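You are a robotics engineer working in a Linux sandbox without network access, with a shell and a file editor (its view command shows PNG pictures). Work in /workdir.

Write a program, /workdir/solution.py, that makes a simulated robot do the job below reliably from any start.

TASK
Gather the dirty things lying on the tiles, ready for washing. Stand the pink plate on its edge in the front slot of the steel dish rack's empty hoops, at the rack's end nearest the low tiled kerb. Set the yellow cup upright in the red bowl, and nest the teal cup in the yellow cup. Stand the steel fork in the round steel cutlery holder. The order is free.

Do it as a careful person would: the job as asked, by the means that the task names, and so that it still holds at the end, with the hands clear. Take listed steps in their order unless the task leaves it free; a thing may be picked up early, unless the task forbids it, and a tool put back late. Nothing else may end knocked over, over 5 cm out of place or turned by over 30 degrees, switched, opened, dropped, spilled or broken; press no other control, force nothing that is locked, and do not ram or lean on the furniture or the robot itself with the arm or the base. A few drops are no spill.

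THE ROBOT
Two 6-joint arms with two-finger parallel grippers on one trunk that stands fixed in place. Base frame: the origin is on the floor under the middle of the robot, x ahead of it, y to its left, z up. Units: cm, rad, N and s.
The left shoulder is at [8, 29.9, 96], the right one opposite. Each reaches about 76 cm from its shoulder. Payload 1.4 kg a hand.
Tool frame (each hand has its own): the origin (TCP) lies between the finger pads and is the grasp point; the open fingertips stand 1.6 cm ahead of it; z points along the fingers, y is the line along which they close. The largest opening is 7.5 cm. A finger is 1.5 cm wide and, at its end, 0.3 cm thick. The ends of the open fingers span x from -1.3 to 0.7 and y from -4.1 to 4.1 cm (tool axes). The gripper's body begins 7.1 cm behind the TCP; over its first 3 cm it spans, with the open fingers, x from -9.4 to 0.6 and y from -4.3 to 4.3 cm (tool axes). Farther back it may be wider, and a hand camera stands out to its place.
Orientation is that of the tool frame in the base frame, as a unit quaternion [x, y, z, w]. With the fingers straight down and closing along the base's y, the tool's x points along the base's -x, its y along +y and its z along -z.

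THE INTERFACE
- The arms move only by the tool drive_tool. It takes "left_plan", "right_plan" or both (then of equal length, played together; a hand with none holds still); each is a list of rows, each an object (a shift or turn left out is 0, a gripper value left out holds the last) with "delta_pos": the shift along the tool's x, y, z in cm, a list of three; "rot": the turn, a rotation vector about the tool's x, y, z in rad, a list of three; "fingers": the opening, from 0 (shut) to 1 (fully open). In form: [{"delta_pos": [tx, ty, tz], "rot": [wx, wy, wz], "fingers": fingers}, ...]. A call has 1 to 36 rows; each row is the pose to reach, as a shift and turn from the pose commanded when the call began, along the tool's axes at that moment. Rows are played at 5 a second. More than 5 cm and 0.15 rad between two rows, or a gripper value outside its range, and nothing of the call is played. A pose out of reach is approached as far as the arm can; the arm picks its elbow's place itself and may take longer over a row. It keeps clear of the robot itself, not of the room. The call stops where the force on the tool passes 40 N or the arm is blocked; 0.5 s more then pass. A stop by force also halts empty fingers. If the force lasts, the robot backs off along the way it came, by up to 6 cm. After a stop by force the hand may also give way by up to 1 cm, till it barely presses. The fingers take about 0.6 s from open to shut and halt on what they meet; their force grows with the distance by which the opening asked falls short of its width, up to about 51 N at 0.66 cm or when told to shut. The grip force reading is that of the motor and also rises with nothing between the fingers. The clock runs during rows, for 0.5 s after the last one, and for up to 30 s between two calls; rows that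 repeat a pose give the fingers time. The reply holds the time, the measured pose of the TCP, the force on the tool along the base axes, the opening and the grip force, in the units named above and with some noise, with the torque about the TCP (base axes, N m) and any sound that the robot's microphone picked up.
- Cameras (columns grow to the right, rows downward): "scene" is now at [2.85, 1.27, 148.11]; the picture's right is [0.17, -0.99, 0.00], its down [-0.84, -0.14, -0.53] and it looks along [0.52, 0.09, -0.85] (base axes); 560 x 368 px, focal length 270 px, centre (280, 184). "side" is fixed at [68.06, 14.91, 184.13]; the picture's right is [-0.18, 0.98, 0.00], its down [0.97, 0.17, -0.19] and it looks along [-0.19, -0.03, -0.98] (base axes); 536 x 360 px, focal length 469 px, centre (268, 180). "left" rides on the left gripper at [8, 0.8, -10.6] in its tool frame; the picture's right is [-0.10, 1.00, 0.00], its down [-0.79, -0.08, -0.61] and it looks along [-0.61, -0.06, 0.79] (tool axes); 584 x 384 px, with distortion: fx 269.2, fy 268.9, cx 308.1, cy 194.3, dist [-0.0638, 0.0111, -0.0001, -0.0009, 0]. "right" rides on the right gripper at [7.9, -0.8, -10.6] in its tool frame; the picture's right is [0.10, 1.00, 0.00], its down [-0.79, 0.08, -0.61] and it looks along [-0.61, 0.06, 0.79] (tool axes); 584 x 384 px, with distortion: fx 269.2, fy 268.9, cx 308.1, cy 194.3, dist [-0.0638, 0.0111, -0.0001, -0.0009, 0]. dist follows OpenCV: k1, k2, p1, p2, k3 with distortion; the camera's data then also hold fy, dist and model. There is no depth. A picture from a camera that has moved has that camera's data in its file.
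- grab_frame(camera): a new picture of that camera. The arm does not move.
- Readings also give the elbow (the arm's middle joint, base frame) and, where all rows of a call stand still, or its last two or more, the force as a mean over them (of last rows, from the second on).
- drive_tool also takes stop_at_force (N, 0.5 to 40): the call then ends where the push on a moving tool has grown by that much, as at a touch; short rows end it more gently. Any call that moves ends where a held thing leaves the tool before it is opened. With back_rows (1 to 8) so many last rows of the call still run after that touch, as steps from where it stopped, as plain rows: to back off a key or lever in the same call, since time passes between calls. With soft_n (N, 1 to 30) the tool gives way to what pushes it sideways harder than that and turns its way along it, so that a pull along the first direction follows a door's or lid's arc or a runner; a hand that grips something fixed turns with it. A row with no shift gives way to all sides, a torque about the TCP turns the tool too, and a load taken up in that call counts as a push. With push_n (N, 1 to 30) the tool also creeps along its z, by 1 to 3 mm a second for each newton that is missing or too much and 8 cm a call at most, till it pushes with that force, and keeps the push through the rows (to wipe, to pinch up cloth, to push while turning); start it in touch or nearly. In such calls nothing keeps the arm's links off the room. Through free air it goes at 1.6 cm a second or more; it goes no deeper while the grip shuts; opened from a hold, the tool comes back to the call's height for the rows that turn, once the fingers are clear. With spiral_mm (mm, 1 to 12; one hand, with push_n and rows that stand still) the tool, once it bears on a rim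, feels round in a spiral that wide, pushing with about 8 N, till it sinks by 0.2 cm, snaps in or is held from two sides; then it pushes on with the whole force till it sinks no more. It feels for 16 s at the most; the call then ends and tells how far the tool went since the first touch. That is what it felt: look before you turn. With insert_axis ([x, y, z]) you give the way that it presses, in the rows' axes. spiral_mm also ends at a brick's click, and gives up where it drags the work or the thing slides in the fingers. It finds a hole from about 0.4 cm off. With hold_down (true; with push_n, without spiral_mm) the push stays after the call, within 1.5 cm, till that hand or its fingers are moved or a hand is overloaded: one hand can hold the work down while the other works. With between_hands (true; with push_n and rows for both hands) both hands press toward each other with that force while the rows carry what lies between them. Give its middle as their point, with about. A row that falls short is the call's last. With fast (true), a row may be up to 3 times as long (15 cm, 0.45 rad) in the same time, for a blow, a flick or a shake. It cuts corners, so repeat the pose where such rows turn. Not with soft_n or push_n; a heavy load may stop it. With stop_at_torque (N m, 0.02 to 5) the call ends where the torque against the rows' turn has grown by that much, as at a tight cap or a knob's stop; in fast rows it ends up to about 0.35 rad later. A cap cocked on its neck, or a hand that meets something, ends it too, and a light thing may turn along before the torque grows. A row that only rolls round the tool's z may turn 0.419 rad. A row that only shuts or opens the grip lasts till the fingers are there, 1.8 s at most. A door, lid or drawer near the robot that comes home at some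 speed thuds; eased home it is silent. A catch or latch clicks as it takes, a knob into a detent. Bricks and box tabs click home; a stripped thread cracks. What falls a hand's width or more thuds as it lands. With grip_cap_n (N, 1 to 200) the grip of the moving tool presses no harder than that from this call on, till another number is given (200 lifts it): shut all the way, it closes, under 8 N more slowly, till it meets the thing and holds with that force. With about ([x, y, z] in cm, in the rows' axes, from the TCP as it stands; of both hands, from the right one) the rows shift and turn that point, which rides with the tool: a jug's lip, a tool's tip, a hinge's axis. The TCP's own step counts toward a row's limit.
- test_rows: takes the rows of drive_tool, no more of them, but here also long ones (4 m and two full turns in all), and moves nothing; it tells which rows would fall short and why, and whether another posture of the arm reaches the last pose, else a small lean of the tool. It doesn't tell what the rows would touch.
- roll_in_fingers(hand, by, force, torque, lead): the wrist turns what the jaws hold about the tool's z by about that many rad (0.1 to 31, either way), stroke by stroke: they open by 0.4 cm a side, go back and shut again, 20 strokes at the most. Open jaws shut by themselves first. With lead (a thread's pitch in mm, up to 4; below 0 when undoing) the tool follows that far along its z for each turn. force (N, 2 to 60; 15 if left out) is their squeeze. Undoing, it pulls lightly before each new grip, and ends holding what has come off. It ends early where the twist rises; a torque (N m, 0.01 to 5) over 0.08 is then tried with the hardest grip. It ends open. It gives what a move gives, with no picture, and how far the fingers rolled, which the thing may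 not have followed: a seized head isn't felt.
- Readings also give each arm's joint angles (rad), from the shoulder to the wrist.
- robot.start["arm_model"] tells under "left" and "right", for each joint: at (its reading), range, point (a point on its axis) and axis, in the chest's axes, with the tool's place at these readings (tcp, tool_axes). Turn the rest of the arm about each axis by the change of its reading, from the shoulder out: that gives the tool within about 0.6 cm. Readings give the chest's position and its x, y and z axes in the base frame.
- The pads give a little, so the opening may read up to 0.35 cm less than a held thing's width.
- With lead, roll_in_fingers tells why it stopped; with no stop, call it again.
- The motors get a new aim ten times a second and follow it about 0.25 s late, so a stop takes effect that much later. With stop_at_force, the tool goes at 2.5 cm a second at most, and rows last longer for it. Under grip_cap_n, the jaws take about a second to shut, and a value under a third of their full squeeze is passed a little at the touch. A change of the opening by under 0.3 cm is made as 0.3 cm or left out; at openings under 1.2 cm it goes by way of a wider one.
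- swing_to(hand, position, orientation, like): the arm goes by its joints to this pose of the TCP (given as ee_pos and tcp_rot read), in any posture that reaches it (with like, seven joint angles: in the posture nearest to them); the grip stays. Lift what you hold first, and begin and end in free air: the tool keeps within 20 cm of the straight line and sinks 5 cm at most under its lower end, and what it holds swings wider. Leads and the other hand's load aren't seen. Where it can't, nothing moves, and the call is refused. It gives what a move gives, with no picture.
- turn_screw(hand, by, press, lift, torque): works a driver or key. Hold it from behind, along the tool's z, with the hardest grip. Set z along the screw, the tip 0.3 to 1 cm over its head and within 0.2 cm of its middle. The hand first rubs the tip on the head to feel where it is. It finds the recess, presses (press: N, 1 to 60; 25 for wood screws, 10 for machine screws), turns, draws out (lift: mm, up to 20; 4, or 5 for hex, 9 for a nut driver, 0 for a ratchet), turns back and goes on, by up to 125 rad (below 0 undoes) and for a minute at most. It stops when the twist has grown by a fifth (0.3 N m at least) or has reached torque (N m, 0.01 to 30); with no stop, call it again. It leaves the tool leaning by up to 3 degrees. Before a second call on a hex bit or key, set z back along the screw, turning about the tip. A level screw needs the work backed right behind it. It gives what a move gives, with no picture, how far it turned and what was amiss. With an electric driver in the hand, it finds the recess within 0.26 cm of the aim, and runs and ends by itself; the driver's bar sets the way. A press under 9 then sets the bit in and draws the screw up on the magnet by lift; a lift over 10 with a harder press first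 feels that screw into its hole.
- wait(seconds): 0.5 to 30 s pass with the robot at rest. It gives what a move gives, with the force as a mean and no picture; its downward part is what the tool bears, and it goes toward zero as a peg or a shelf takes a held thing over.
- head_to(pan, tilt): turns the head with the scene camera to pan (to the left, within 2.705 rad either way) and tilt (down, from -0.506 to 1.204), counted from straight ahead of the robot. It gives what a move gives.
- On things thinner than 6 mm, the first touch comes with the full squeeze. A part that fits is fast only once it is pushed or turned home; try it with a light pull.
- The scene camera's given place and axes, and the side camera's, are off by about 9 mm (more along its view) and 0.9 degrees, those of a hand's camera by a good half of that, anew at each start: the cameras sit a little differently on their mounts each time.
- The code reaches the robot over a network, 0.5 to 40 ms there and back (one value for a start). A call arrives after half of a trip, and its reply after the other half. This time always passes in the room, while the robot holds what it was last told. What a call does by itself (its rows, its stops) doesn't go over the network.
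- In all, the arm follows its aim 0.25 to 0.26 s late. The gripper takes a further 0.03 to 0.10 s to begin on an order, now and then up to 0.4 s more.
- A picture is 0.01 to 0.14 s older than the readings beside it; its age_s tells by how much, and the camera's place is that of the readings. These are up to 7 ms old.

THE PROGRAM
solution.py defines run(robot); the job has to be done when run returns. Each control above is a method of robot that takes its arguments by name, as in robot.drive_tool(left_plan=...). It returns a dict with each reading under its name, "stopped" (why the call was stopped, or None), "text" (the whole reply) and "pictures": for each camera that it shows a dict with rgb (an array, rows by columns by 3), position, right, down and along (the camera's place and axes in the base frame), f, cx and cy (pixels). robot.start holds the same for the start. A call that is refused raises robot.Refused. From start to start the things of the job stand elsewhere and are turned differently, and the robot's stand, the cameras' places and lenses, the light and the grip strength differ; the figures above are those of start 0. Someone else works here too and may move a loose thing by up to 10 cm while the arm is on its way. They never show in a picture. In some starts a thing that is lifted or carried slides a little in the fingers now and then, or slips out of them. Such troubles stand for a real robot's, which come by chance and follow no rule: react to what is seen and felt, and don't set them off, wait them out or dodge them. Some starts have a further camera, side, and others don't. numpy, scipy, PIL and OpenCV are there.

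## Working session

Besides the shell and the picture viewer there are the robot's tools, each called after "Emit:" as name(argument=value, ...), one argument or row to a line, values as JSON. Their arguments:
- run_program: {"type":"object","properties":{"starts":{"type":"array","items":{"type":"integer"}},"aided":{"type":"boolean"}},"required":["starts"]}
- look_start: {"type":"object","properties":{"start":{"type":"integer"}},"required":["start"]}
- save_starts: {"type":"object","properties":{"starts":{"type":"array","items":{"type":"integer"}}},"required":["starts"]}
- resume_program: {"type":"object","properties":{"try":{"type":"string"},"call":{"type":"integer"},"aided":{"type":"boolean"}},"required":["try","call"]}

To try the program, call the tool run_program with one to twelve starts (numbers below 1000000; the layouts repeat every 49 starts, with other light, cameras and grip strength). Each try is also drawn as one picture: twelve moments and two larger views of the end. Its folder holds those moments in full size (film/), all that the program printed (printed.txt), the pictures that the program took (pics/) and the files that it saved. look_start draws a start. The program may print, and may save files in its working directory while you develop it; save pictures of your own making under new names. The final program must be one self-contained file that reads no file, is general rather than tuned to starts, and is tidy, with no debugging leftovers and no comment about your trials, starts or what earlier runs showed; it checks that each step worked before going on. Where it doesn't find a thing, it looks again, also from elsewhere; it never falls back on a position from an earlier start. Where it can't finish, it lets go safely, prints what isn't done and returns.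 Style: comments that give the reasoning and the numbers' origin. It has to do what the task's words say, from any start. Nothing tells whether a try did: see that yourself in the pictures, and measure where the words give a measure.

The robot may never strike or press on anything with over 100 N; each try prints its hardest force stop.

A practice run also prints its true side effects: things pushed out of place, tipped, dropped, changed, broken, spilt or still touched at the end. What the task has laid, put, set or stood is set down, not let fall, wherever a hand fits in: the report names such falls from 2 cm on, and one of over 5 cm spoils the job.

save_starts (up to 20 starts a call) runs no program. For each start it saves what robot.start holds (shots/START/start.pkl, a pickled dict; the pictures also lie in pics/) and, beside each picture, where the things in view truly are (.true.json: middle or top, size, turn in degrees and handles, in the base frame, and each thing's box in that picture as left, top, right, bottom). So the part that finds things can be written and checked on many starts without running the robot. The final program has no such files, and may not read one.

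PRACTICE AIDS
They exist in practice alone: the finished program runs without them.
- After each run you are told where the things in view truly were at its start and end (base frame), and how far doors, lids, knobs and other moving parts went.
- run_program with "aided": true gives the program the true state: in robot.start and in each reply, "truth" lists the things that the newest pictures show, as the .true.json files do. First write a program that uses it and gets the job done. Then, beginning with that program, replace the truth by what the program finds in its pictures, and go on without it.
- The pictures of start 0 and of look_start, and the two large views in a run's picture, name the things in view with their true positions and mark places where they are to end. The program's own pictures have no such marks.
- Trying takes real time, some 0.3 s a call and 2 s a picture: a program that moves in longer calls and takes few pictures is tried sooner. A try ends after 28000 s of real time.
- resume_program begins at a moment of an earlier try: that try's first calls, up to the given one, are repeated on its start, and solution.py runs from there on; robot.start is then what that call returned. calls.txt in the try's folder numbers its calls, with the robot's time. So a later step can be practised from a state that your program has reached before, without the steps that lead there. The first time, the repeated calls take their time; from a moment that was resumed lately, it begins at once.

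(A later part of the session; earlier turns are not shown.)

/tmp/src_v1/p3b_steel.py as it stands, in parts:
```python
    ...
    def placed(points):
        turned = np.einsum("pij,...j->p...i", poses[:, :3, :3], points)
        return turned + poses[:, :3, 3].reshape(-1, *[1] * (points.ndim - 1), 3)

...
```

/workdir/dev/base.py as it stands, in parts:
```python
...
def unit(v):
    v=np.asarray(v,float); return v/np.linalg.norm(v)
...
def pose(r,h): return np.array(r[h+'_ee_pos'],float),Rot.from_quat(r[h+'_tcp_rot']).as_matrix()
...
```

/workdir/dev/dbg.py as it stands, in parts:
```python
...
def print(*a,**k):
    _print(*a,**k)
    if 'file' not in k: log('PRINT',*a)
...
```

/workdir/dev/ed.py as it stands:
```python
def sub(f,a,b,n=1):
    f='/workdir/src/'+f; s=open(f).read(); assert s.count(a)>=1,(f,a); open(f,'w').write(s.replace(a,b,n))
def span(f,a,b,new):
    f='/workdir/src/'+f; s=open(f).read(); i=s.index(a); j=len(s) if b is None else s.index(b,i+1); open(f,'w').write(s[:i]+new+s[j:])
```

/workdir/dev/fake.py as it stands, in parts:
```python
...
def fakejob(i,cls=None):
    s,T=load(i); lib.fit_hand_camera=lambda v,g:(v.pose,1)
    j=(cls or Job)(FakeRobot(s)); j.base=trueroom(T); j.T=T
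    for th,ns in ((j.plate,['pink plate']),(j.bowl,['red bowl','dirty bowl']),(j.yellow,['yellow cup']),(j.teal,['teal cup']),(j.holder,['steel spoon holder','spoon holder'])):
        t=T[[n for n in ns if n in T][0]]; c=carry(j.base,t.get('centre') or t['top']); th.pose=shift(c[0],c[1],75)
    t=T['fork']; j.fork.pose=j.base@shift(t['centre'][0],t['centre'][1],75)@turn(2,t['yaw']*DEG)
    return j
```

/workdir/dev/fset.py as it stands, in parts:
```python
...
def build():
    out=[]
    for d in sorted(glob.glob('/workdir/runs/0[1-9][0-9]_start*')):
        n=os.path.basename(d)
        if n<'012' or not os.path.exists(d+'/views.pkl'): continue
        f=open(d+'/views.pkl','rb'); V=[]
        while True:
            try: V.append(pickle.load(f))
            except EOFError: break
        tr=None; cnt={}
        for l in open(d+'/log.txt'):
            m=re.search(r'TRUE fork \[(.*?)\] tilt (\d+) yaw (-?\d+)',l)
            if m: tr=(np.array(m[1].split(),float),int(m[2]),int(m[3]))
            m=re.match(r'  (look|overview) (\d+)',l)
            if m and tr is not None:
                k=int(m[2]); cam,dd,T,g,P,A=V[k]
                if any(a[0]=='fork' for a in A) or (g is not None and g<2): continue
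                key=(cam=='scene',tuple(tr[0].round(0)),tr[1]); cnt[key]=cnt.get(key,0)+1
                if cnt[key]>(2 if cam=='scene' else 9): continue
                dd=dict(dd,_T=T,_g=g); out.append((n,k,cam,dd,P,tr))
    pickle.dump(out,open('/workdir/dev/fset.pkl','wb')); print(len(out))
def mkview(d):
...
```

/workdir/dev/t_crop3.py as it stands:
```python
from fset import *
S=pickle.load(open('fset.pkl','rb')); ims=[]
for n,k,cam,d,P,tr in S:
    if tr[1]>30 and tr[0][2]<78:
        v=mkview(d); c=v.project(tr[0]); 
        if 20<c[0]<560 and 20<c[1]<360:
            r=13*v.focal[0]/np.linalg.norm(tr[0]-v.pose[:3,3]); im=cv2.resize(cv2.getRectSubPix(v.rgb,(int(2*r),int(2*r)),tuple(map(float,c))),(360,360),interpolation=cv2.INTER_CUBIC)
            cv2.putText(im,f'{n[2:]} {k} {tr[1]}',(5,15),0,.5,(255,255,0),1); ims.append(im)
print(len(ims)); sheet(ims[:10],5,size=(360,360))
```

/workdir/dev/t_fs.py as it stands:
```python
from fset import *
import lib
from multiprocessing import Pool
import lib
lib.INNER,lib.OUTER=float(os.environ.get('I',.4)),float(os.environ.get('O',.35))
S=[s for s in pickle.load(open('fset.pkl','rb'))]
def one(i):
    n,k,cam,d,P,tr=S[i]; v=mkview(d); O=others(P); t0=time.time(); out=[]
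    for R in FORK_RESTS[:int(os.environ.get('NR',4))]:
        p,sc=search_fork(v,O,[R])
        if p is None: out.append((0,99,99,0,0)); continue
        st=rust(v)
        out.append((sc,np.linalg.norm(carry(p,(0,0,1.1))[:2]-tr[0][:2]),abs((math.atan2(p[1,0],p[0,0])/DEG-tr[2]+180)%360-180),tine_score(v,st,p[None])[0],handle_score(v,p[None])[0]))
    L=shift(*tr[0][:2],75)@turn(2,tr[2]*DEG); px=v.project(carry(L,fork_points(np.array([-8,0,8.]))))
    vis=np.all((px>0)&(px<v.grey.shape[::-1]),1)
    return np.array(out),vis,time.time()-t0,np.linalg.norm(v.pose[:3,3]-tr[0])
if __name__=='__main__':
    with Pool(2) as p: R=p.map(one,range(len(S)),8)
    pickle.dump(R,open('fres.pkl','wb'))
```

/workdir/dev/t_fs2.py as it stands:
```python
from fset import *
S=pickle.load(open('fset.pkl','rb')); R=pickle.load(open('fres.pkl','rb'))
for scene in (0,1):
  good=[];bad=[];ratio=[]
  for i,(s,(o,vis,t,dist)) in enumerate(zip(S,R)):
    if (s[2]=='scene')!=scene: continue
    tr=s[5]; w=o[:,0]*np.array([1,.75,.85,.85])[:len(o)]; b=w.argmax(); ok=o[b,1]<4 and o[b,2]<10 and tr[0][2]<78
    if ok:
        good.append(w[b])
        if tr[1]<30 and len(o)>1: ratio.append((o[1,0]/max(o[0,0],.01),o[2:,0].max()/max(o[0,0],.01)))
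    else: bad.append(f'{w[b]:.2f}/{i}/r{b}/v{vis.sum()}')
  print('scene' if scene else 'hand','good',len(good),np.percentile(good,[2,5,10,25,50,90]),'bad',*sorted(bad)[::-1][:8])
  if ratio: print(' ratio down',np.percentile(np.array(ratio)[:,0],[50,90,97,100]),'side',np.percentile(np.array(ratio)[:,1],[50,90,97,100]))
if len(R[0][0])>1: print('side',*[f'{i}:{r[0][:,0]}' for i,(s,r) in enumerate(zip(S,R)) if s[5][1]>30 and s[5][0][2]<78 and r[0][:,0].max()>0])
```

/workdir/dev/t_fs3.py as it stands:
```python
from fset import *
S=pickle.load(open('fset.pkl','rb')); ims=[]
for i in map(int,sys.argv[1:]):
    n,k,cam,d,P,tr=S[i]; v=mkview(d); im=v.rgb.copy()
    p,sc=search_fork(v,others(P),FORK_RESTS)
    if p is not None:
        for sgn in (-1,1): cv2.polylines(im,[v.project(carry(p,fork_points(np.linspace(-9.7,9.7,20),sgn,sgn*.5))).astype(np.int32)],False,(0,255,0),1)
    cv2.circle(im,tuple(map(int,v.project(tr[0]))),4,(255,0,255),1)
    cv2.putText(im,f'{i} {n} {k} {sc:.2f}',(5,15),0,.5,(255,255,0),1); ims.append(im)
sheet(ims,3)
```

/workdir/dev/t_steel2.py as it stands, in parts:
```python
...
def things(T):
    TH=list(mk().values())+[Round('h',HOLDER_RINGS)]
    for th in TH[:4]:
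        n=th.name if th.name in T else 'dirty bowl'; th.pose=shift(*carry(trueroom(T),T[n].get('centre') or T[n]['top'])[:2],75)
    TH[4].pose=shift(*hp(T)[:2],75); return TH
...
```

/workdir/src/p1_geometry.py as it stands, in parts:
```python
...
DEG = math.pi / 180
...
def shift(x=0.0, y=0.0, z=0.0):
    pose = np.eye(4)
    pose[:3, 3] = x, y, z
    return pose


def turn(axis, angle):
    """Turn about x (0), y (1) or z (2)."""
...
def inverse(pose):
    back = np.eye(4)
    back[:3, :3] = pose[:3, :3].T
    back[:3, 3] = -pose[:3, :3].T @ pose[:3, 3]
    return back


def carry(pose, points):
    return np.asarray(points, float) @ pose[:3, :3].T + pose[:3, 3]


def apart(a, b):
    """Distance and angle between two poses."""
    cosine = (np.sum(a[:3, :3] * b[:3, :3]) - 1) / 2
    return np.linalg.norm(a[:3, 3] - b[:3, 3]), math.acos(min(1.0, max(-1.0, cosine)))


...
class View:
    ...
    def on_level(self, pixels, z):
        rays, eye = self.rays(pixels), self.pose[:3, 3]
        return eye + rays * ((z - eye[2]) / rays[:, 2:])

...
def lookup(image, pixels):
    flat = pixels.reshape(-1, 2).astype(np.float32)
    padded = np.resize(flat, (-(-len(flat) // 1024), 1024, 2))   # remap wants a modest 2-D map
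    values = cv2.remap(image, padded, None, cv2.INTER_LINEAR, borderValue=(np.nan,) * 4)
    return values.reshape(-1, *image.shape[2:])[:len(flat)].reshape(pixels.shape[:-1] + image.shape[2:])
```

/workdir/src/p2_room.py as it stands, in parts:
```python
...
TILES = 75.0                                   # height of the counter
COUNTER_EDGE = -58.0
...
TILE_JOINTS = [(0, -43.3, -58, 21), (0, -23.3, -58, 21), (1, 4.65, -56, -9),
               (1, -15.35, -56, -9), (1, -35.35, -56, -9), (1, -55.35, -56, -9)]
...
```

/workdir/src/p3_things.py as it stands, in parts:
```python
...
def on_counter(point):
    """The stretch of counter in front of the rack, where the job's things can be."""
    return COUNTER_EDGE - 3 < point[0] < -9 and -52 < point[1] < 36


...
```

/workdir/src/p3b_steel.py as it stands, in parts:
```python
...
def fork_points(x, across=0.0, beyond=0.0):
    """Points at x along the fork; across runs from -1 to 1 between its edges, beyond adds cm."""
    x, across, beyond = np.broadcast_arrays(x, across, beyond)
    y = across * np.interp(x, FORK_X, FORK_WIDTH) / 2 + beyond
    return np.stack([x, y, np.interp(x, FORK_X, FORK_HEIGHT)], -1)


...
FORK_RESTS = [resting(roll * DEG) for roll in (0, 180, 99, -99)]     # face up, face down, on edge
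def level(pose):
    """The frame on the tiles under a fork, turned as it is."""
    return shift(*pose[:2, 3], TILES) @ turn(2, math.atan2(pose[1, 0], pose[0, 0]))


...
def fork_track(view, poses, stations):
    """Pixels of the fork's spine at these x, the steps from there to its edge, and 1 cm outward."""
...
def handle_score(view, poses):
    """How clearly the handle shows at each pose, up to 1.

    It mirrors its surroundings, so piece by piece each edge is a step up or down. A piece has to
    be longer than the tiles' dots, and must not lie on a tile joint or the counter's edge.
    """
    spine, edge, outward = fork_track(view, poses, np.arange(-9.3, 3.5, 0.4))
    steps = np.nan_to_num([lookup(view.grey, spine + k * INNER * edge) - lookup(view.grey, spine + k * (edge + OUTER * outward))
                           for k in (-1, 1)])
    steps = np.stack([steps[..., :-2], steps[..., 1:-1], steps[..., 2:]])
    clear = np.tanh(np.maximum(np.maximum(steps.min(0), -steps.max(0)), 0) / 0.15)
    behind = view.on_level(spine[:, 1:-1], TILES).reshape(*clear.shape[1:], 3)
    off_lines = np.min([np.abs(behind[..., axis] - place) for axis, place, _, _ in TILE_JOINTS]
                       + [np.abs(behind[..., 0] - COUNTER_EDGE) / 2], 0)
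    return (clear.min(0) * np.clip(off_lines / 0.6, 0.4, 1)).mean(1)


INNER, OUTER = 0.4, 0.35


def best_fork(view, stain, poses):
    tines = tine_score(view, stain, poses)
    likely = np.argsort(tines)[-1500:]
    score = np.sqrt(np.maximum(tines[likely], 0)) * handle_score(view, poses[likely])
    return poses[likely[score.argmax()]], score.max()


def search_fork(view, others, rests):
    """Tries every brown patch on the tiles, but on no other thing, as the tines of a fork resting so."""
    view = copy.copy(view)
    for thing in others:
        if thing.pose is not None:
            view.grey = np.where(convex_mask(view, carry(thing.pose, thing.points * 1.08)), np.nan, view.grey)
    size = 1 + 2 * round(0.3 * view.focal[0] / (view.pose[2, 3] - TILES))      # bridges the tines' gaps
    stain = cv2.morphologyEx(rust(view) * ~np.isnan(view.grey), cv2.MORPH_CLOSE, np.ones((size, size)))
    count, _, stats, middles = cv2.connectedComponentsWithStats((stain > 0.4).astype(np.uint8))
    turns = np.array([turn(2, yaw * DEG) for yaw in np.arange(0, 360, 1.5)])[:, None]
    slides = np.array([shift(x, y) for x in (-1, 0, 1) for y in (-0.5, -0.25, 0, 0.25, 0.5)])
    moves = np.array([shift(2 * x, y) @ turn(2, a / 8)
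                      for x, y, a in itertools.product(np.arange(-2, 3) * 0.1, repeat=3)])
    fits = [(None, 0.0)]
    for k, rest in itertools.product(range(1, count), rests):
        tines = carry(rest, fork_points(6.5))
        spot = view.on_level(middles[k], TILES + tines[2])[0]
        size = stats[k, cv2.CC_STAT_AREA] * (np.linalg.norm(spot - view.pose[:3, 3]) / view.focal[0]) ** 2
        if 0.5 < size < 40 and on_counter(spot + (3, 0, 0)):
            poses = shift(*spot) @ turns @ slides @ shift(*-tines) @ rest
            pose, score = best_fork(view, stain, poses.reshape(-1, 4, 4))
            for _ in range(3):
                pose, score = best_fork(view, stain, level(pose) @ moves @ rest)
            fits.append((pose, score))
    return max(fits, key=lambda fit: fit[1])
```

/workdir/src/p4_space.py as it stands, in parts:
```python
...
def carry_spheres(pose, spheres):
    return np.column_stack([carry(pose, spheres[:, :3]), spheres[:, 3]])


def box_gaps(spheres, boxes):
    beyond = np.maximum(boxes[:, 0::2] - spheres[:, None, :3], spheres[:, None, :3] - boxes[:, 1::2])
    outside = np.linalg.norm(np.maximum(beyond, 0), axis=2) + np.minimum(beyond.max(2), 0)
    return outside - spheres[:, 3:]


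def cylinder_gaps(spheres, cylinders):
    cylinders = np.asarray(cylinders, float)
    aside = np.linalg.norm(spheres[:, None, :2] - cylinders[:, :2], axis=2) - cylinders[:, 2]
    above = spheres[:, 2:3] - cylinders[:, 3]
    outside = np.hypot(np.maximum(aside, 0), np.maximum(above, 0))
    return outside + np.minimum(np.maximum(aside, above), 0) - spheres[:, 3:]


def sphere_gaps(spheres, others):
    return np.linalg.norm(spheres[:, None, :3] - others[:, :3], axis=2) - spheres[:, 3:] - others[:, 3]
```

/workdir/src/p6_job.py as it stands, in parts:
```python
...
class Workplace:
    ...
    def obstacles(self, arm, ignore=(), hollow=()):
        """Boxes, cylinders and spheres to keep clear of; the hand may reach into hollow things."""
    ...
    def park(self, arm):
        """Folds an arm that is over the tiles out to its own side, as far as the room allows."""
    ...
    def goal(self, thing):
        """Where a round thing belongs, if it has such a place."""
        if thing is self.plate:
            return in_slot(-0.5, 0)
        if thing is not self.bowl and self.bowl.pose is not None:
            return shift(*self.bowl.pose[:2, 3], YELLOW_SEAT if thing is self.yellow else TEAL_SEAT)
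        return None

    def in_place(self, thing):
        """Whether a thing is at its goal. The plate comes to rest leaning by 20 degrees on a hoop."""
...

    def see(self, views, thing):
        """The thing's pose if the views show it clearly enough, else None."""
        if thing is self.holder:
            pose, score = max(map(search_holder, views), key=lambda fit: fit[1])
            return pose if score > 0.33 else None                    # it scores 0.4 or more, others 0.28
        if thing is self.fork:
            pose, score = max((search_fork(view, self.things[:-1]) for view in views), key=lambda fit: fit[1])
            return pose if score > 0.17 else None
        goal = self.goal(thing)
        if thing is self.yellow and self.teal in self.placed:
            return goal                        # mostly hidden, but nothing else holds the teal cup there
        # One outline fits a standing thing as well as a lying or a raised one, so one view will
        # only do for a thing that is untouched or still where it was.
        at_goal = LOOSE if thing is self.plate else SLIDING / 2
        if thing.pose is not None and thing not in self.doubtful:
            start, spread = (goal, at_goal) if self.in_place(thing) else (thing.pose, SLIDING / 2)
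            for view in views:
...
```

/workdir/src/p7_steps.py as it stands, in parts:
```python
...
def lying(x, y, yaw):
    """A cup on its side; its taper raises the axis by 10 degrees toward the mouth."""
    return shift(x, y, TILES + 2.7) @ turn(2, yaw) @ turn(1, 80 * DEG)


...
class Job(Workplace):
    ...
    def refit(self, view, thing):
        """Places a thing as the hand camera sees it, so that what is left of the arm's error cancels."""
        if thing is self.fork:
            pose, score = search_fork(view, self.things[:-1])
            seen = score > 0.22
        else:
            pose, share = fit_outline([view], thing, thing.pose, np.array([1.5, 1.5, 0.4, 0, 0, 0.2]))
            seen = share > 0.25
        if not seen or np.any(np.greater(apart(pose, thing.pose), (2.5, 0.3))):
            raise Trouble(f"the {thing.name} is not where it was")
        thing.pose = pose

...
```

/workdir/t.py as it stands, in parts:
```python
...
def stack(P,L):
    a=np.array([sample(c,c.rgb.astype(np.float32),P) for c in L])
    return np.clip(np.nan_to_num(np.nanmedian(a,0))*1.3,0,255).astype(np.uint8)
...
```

```bash
cd /workdir/dev; sed -i "s#/workdir/dev/fset.pkl#/tmp/fset.pkl#g" fset.py; sed -i "s#'fset.pkl'#'/tmp/fset.pkl'#" t_fs*.py t_crop3.py; sed -i 's/FORK_RESTS)/FORK_RESTS[:int(os.environ.get("NR",4))])/' t_fs3.py; python3 fset.py; NR=1 OMP_NUM_THREADS=1 python3 t_fs.py; python3 t_fs2.py | tee /tmp/o.txt; NR=1 python3 t_fs3.py $(head -1 /tmp/o.txt | grep -oP '/\K\d+(?=/r)' | head -6) $(tail -1 /tmp/o.txt | grep -oP '/\K\d+(?=/r)' | sed -n '1p;2p;4p')
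```

```text
433
Counter({(False, 0): 296, (True, 0): 76, (False, 'holder'): 35, (True, 'holder'): 22, (False, 99): 3, (True, 99): 1})
hand good 155 [0.15 0.18 0.22 0.34 0.44 0.61] bad 0.35/327/r0/v0 0.35/24/r0/v3 0.31/58/r0/v1 0.29/358/r0/v0 0.28/13/r0/v3 0.27/420/r0/v0 0.27/354/r0/v3 0.25/56/r0/v0
scene good 71 [0.2  0.21 0.22 0.3  0.39 0.56] bad 0.32/154/r0/v3 0.21/46/r0/v3 0.21/44/r0/v3 0.13/377/r0/v3 0.07/189/r0/v3 0.07/156/r0/v3 0.00/73/r0/v3 0.00/71/r0/v3
```

View /workdir/m0.png

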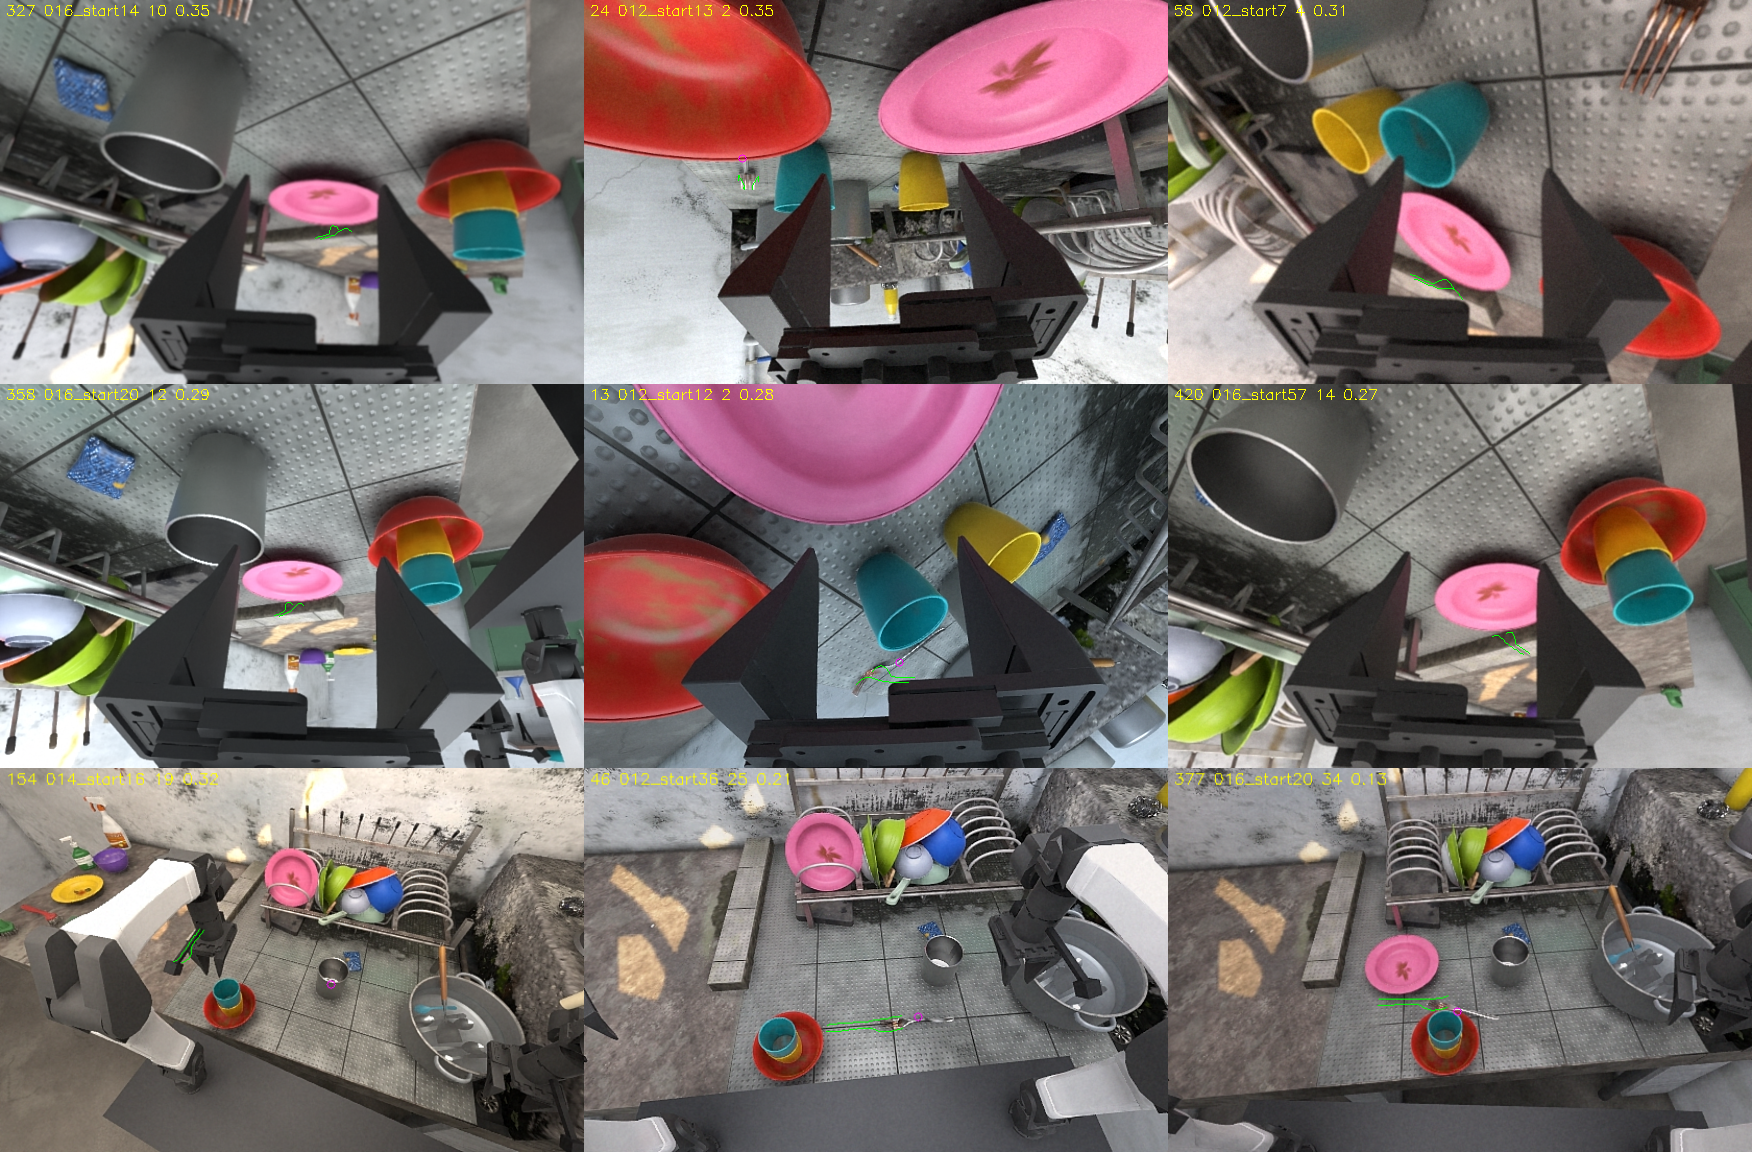

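```bash
cd /workdir/dev; cat > /tmp/e1.py <<'E'
import sys; sys.path.insert(0,'/workdir/dev')
from ed import *
span('p3b_steel.py','    It mirrors its surroundings, so piece by piece each edge','def best_fork','''    It mirrors its surroundings, so piece by piece each edge is a step up or down. A piece has to
    be longer than the tiles' dots, and a dark one must not be a tile joint or the counter's edge.
    """
    spine, edge, outward = fork_track(view, poses, np.arange(-9.3, 3.5, 0.4))
    steps = np.nan_to_num([lookup(view.grey, spine + k * 0.4 * edge)
                           - lookup(view.grey, spine + k * (edge + 0.35 * outward)) for k in (-1, 1)])
    steps = np.stack([steps[..., :-2], steps[..., 1:-1], steps[..., 2:]])
    behind = view.on_level(spine[:, 1:-1], TILES).reshape(*steps.shape[2:], 3)
    off_lines = np.min([np.abs(behind[..., axis] - place) for axis, place, _, _ in TILE_JOINTS]
                       + [behind[..., 0] - COUNTER_EDGE], 0) > 0.4
    contrast = np.maximum(np.maximum(steps.min(0), -steps.max(0) * off_lines), 0)
    return np.tanh(contrast.min(0) / 0.15).mean(1)


''')
sub('p3b_steel.py','''        size = stats[k, cv2.CC_STAT_AREA] * (np.linalg.norm(spot - view.pose[:3, 3]) / view.focal[0]) ** 2
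        if 0.5 < size < 40 and on_counter(spot + (3, 0, 0)):''','''        sight = view.pose[:3, 3] - spot
        area = stats[k, cv2.CC_STAT_AREA] * sight @ sight / view.focal[0] ** 2
        # The kerb is brown too, and a flat view foreshortens the handle too much.
        if 0.5 < area < 40 and on_counter(spot + (3, 0, 0)) and spot[1] < 23 and unit(sight)[2] > 0.5:''')
E
python3 /tmp/e1.py; sed -i '/lib.INNER/d' t_fs.py; time OMP_NUM_THREADS=1 python3 t_fs.py; python3 t_fs2.py
```

```text
hand good 141 [0.14 0.16 0.21 0.38 0.49 0.65] bad 0.22/134/r0/v0 0.21/84/r1/v0 0.20/92/r0/v0 0.19/58/r0/v1 0.19/387/r0/v0 0.18/178/r0/v0 0.16/234/r1/v0 0.15/67/r0/v1
 ratio down [0.8  1.02 1.08 1.26] side [0.69 1.   1.07 1.78]
scene good 74 [0.2  0.22 0.23 0.31 0.41 0.6 ] bad 0.07/189/r0/v3 0.00/73/r0/v3 0.00/71/r0/v3 0.00/52/r0/v3 0.00/50/r0/v3 0.00/396/r0/v3 0.00/381/r0/v3 0.00/373/r0/v3
 ratio down [0.78 1.01 1.04 1.08] side [0.92 1.22 1.4  1.53]
side 365:[0.34 0.37 0.37 0.36] 366:[0.14 0.12 0.06 0.19] 367:[0.28 0.18 0.17 0.33] 368:[0.14 0.13 0.09 0.28]
real	1m31.020s
user	2m41.819s
sys	0m13.570s
```

```bash
cd /workdir/dev; cat > /tmp/e1.py <<'E'
import sys; sys.path.insert(0,'/workdir/dev')
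from ed import *
sub('p3b_steel.py','def search_fork(view, others, rests):','def search_fork(view, others, rest):')
sub('p3b_steel.py','''    fits = [(None, 0.0)]
    for k, rest in itertools.product(range(1, count), rests):
        tines = carry(rest, fork_points(6.5))
''','''    fits, tines = [(None, 0.0)], carry(rest, fork_points(6.5))
    for k in range(1, count):
''')
sub('p6_job.py','''            pose, score = max((search_fork(view, self.things[:-1]) for view in views), key=lambda fit: fit[1])
            return pose if score > 0.17 else None
''','''            return self.see_fork(views)
''')
sub('p6_job.py','''    def see(self, views, thing):''','''    def see_fork(self, views):
        """Views that agree add up. The head camera alone cannot tell which way up the fork lies."""
        rests = FORK_RESTS if len(views) > 1 else [] if self.fork in self.doubtful else FORK_RESTS[:1]
        best = (None, 0.25)                    # tines alone, or other stains, score up to 0.22
        for rest, likelihood in zip(rests, (1, 0.85, 0.88, 0.88)):
            fits = [fit for fit in (search_fork(view, self.things[:-1], rest) for view in views) if fit[1] > 0]
            for pose, _ in sorted(fits, key=lambda fit: -fit[1]):
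                support = sum(score for other, score in fits if np.all(np.less(apart(pose, other), (2, 0.15))))
                if likelihood * support > best[1]:
                    best = (pose, likelihood * support)
        return best[0]

    def see(self, views, thing):''')
sub('p7_steps.py','''            pose, score = search_fork(view, self.things[:-1])
            seen = score > 0.22''','''            pose, score = search_fork(view, self.things[:-1], inverse(level(thing.pose)) @ thing.pose)
            seen = score > 0.15''')
s=open('/workdir/dev/t_fs.py').read().replace('search_fork(v,O,[R])','search_fork(v,O,R)'); open('/workdir/dev/t_fs.py','w').write(s)
E
python3 /tmp/e1.py; cat > t_land.py <<'E'
"""planner coverage for things that have landed anywhere: t_land.py KIND N"""
from t_plan import *
import t_plan
def free(j,th,P,gap=0.0):
    sp=carry_spheres(P,th.spheres); sp[:,3]*=.35 if th is j.fork else 1
    b,c,o=j.obstacles(j.arms[0],(th,),hollow=(j.bowl,j.plate))
    for t in (j.bowl,j.plate):
        if t is not th and t.pose[2,3]<76: c=np.vstack([c,(*t.pose[:2,3],5.5,78)])
    return carry(P,getattr(th,'middle',(0,0,0)))[0]>-56 and min(box_gaps(sp,b[1:]).min(),cylinder_gaps(sp,c).min(),sphere_gaps(sp,o).min())>gap
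def go2(kind,n):
    i=n%40; j=fakejob(i); OUT.clear(); j.looks=0; t0=time.time(); rng=np.random.default_rng(n)
    for a in j.arms: j.park(a)
    j.searching=False
    th,st={'fork':(j.fork,j.stand_fork),'yellow':(j.yellow,j.set_yellow),'teal':(j.teal,j.nest_teal),'plate':(j.plate,j.rack_plate)}[kind]
    for t in {'fork':(j.yellow,j.teal,j.plate),'yellow':(),'teal':(j.yellow,),'plate':(j.yellow,j.teal)}[kind]+((j.plate,) if os.environ.get('NOPLATE') else ()): t.pose=j.goal(t); j.placed.add(t)
    a=th.pose[:2,3]; b={'fork':j.holder.pose[:2,3],'plate':np.array([-22,0])}.get(kind,j.bowl.pose[:2,3])
    while True:
        xy=a+(b-a)*rng.uniform(0,.8)+rng.normal(size=2)*(4 if kind=='fork' else 7); Y=turn(2,rng.uniform(0,6.3))
        if kind=='fork': k=rng.choice(4,p=(.7,.1,.1,.1)); P=shift(*xy,75)@Y@FORK_RESTS[k]
        elif kind=='plate': k=0; P=shift(*xy,75)
        else: k=0; P=shift(*xy)@Y@lying(-4,0,0)
        if free(j,th,P): break
    th.pose=P; head=f'{n} [{xy.round()} {math.atan2(Y[1,0],Y[0,0])/DEG:.0f} r{k} holder {np.linalg.norm(carry(P,th.points)[:,:2]-j.holder.pose[:2,3],axis=1).min()-5:.1f}] '
    for rep in range(4):
        try:
            j.fork_may_stand=False; st()
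            if th in j.placed or th is not j.fork and j.in_place(th): return True,head+' | '.join(OUT)+f' {time.time()-t0:.0f}s'
            for a in j.arms: j.park(a)
        except Trouble as t:
            import traceback
            OUT.append(f'!!{str(t)[:24]} @'+'/'.join(f'{f.name}' for f in traceback.extract_tb(t.__traceback__)[1:-1])); break
    return False,head+' | '.join(OUT)
if __name__=='__main__':
    from multiprocessing import Pool
    L=range(int(sys.argv[2])) if len(sys.argv)==3 else map(int,sys.argv[2:])
    with Pool(2) as p: R=p.starmap(go2,[(sys.argv[1],n) for n in L],1)
    print(sum(r[0] for r in R),'of',len(R),'direct',sum(r[0] and '|' not in r[1] for r in R))
    for ok,s in R:
        if not ok or os.environ.get('ALL'): print(s)
E
time OMP_NUM_THREADS=1 python3 t_land.py fork 120
```

```text
118 of 120 direct 58
0 [[-38. -38.] 12 r1 holder 2.3] !!no arm can take the fork @stand_fork/e
34 [[-55. -28.] -133 r0 holder 18.4] !!no arm can take the fork @stand_fork/e
real	3m19.933s
user	6m18.987s
sys	0m0.412s
```

```bash
cd /workdir && ls -la . src dev runs | head -120 && wc -l src/*.py && cat dev/build.sh
```

```text
.:
total 17904
drwxr-xr-x  9 agent agent    4096 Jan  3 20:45 .
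drwxr-xr-x 22 root  root     4096 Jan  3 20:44 ..
-rw-r--r--  1 agent agent 2216498 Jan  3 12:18 a.png
-rw-r--r--  1 agent agent 4258548 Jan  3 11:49 b.png
drwxr-xr-x  3 agent agent    4096 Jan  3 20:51 dev
-rw-r--r--  1 agent agent    1253 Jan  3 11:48 dump.py
-rw-r--r--  1 agent agent 3465679 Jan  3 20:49 m0.png
-rw-r--r--  1 agent agent 2330510 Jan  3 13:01 m1.png
-rw-r--r--  1 agent agent 4451114 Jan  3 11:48 m2.png
-rw-r--r--  1 agent agent 1454945 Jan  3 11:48 m3.png
drwxr-xr-x  2 agent agent    4096 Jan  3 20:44 pics
drwxr-xr-x 43 agent agent    4096 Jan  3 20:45 runs
drwxr-xr-x 42 agent agent    4096 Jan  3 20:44 shots
-rw-r--r--  1 agent agent   93880 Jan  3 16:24 solution.py
drwxr-xr-x  2 agent agent    4096 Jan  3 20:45 src
drwxr-xr-x  2 agent agent    4096 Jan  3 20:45 src_v14
drwxr-xr-x  3 agent agent    4096 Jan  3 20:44 start0
-rw-r--r--  1 agent agent    1235 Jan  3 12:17 t.py
-rw-r--r--  1 agent agent     864 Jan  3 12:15 t2.py

dev:
total 524
drwxr-xr-x 3 agent agent   4096 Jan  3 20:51 .
drwxr-xr-x 9 agent agent   4096 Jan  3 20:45 ..
drwxr-xr-x 2 agent agent   4096 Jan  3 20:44 __pycache__
-rw-r--r-- 1 agent agent   2754 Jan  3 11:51 base.py
-rwxr-xr-x 1 agent agent    177 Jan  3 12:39 build.sh
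-rw-r--r-- 1 agent agent     84 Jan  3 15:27 c_cups.py
-rw-r--r-- 1 agent agent    833 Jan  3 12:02 data.py
-rw-r--r-- 1 agent agent   4310 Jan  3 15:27 dbg.py
-rw-r--r-- 1 agent agent   2516 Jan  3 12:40 e_cup.py
-rw-r--r-- 1 agent agent   1082 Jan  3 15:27 e_drop.py
-rw-r--r-- 1 agent agent   3001 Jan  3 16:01 e_fork.py
-rw-r--r-- 1 agent agent   2560 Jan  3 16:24 e_fork2.py
-rw-r--r-- 1 agent agent   1623 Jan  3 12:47 e_plate1.py
-rw-r--r-- 1 agent agent   2867 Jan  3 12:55 e_plate2.py
-rw-r--r-- 1 agent agent    976 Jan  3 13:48 e_push.py
-rw-r--r-- 1 agent agent    266 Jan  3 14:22 e_top.py
-rw-r--r-- 1 agent agent    283 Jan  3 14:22 ed.py
-rw-r--r-- 1 agent agent   1364 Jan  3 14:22 fake.py
-rw-r--r-- 1 agent agent 128833 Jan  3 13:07 flex.pkl
-rw-r--r-- 1 agent agent 118379 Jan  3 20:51 fres.pkl
-rw-r--r-- 1 agent agent   1729 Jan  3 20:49 fset.py
-rw-r--r-- 1 agent agent  13932 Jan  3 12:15 herr.pkl
-rw-r--r-- 1 agent agent   1630 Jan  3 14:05 hset.py
-rw-r--r-- 1 agent agent   2284 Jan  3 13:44 lib.py
-rw-r--r-- 1 agent agent    606 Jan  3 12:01 mont.py
-rw-r--r-- 1 agent agent   2190 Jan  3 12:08 mv.py
-rw-r--r-- 1 agent agent   4608 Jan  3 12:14 reg.py
-rw-r--r-- 1 agent agent    539 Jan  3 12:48 t2.py
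-rw-r--r-- 1 agent agent   1560 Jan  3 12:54 t3.py
-rw-r--r-- 1 agent agent    493 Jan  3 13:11 t4.py
-rw-r--r-- 1 agent agent    379 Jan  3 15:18 t_34.py
-rw-r--r-- 1 agent agent   1345 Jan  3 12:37 t_cal.py
-rw-r--r-- 1 agent agent    782 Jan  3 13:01 t_crop.py
-rw-r--r-- 1 agent agent    801 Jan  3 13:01 t_crop2.py
-rw-r--r-- 1 agent agent    536 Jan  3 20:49 t_crop3.py
-rw-r--r-- 1 agent agent    694 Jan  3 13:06 t_cupv.py
-rw-r--r-- 1 agent agent    959 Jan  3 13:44 t_f18.py
-rw-r--r-- 1 agent agent   1000 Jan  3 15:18 t_fh.py
-rw-r--r-- 1 agent agent    903 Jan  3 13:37 t_fit.py
-rw-r--r-- 1 agent agent   1100 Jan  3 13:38 t_fit2.py
-rw-r--r-- 1 agent agent   1828 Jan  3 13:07 t_flex.py
-rw-r--r-- 1 agent agent   1053 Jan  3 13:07 t_flex2.py
-rw-r--r-- 1 agent agent   1003 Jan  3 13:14 t_fork.py
-rw-r--r-- 1 agent agent   1281 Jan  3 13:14 t_fork2.py
-rw-r--r-- 1 agent agent    911 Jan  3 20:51 t_fs.py
-rw-r--r-- 1 agent agent    956 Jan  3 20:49 t_fs2.py
-rw-r--r-- 1 agent agent    570 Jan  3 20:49 t_fs3.py
-rw-r--r-- 1 agent agent    557 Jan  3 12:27 t_geom.py
-rw-r--r-- 1 agent agent   1998 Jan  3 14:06 t_h2.py
-rw-r--r-- 1 agent agent   1821 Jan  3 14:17 t_h3.py
-rw-r--r-- 1 agent agent    917 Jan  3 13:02 t_hold.py
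-rw-r--r-- 1 agent agent   2504 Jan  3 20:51 t_land.py
-rw-r--r-- 1 agent agent    796 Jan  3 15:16 t_nest.py
-rw-r--r-- 1 agent agent    534 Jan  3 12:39 t_park.py
-rw-r--r-- 1 agent agent   1040 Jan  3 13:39 t_pl.py
-rw-r--r-- 1 agent agent    617 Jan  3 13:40 t_pl2.py
-rw-r--r-- 1 agent agent   2851 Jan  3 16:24 t_plan.py
-rw-r--r-- 1 agent agent    639 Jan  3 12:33 t_room.py
-rw-r--r-- 1 agent agent   1514 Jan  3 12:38 t_shape.py
-rw-r--r-- 1 agent agent   1976 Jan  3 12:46 t_shape2.py
-rw-r--r-- 1 agent agent    464 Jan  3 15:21 t_shelf.py
-rw-r--r-- 1 agent agent    597 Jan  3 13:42 t_sp.py
-rw-r--r-- 1 agent agent   1068 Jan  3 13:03 t_steel.py
-rw-r--r-- 1 agent agent   1583 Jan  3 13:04 t_steel2.py
-rw-r--r-- 1 agent agent    864 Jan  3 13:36 t_v.py
-rw-r--r-- 1 agent agent    481 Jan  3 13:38 t_v2.py
-rw-r--r-- 1 agent agent    783 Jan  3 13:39 t_v3.py

runs:
total 172
drwxr-xr-x 43 agent agent 4096 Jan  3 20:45 .
drwxr-xr-x  9 agent agent 4096 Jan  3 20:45 ..
drwxr-xr-x  2 agent agent 4096 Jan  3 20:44 004_start1
drwxr-xr-x  2 agent agent 4096 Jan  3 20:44 005_start27
drwxr-xr-x  2 agent agent 4096 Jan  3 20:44 005_start36
drwxr-xr-x  2 agent agent 4096 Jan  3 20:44 005_start39
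drwxr-xr-x  2 agent agent 4096 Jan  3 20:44 005_start7
drwxr-xr-x  2 agent agent 4096 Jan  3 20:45 006_start25
drwxr-xr-x  2 agent agent 4096 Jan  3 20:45 007_start1
drwxr-xr-x  2 agent agent 4096 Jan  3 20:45 008_start1
drwxr-xr-x  2 agent agent 4096 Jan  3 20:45 009_start25
drwxr-xr-x  2 agent agent 4096 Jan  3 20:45 010_start1
drwxr-xr-x  2 agent agent 4096 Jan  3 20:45 011_start2
drwxr-xr-x  2 agent agent 4096 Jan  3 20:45 011_start3
drwxr-xr-x  2 agent agent 4096 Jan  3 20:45 011_start8
drwxr-xr-x  2 agent agent 4096 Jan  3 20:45 012_start0
drwxr-xr-x  2 agent agent 4096 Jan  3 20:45 012_start12
drwxr-xr-x  2 agent agent 4096 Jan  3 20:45 012_start13
drwxr-xr-x  2 agent agent 4096 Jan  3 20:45 012_start34
drwxr-xr-x  2 agent agent 4096 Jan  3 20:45 012_start36
drwxr-xr-x  2 agent agent 4096 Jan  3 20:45 012_start7
drwxr-xr-x  2 agent agent 4096 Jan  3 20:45 013_start1
drwxr-xr-x  2 agent agent 4096 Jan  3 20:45 013_start2
drwxr-xr-x  2 agent agent 4096 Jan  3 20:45 013_start4
drwxr-xr-x  2 agent agent 4096 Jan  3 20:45 013_start5
drwxr-xr-x  2 agent agent 4096 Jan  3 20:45 013_start6
  203 src/p1_geometry.py
  187 src/p2_room.py
  151 src/p3_things.py
  142 src/p3b_steel.py
   67 src/p4_space.py
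  228 src/p5_arm.py
  261 src/p6_job.py
  516 src/p7_steps.py
 1755 total
#!/bin/bash
# usage: build.sh [extra files]
cd /workdir; cat src/p[0-9]*.py "$@" > solution.py; python3 -c "import ast;ast.parse(open('solution.py').read())"; wc -l solution.py
```

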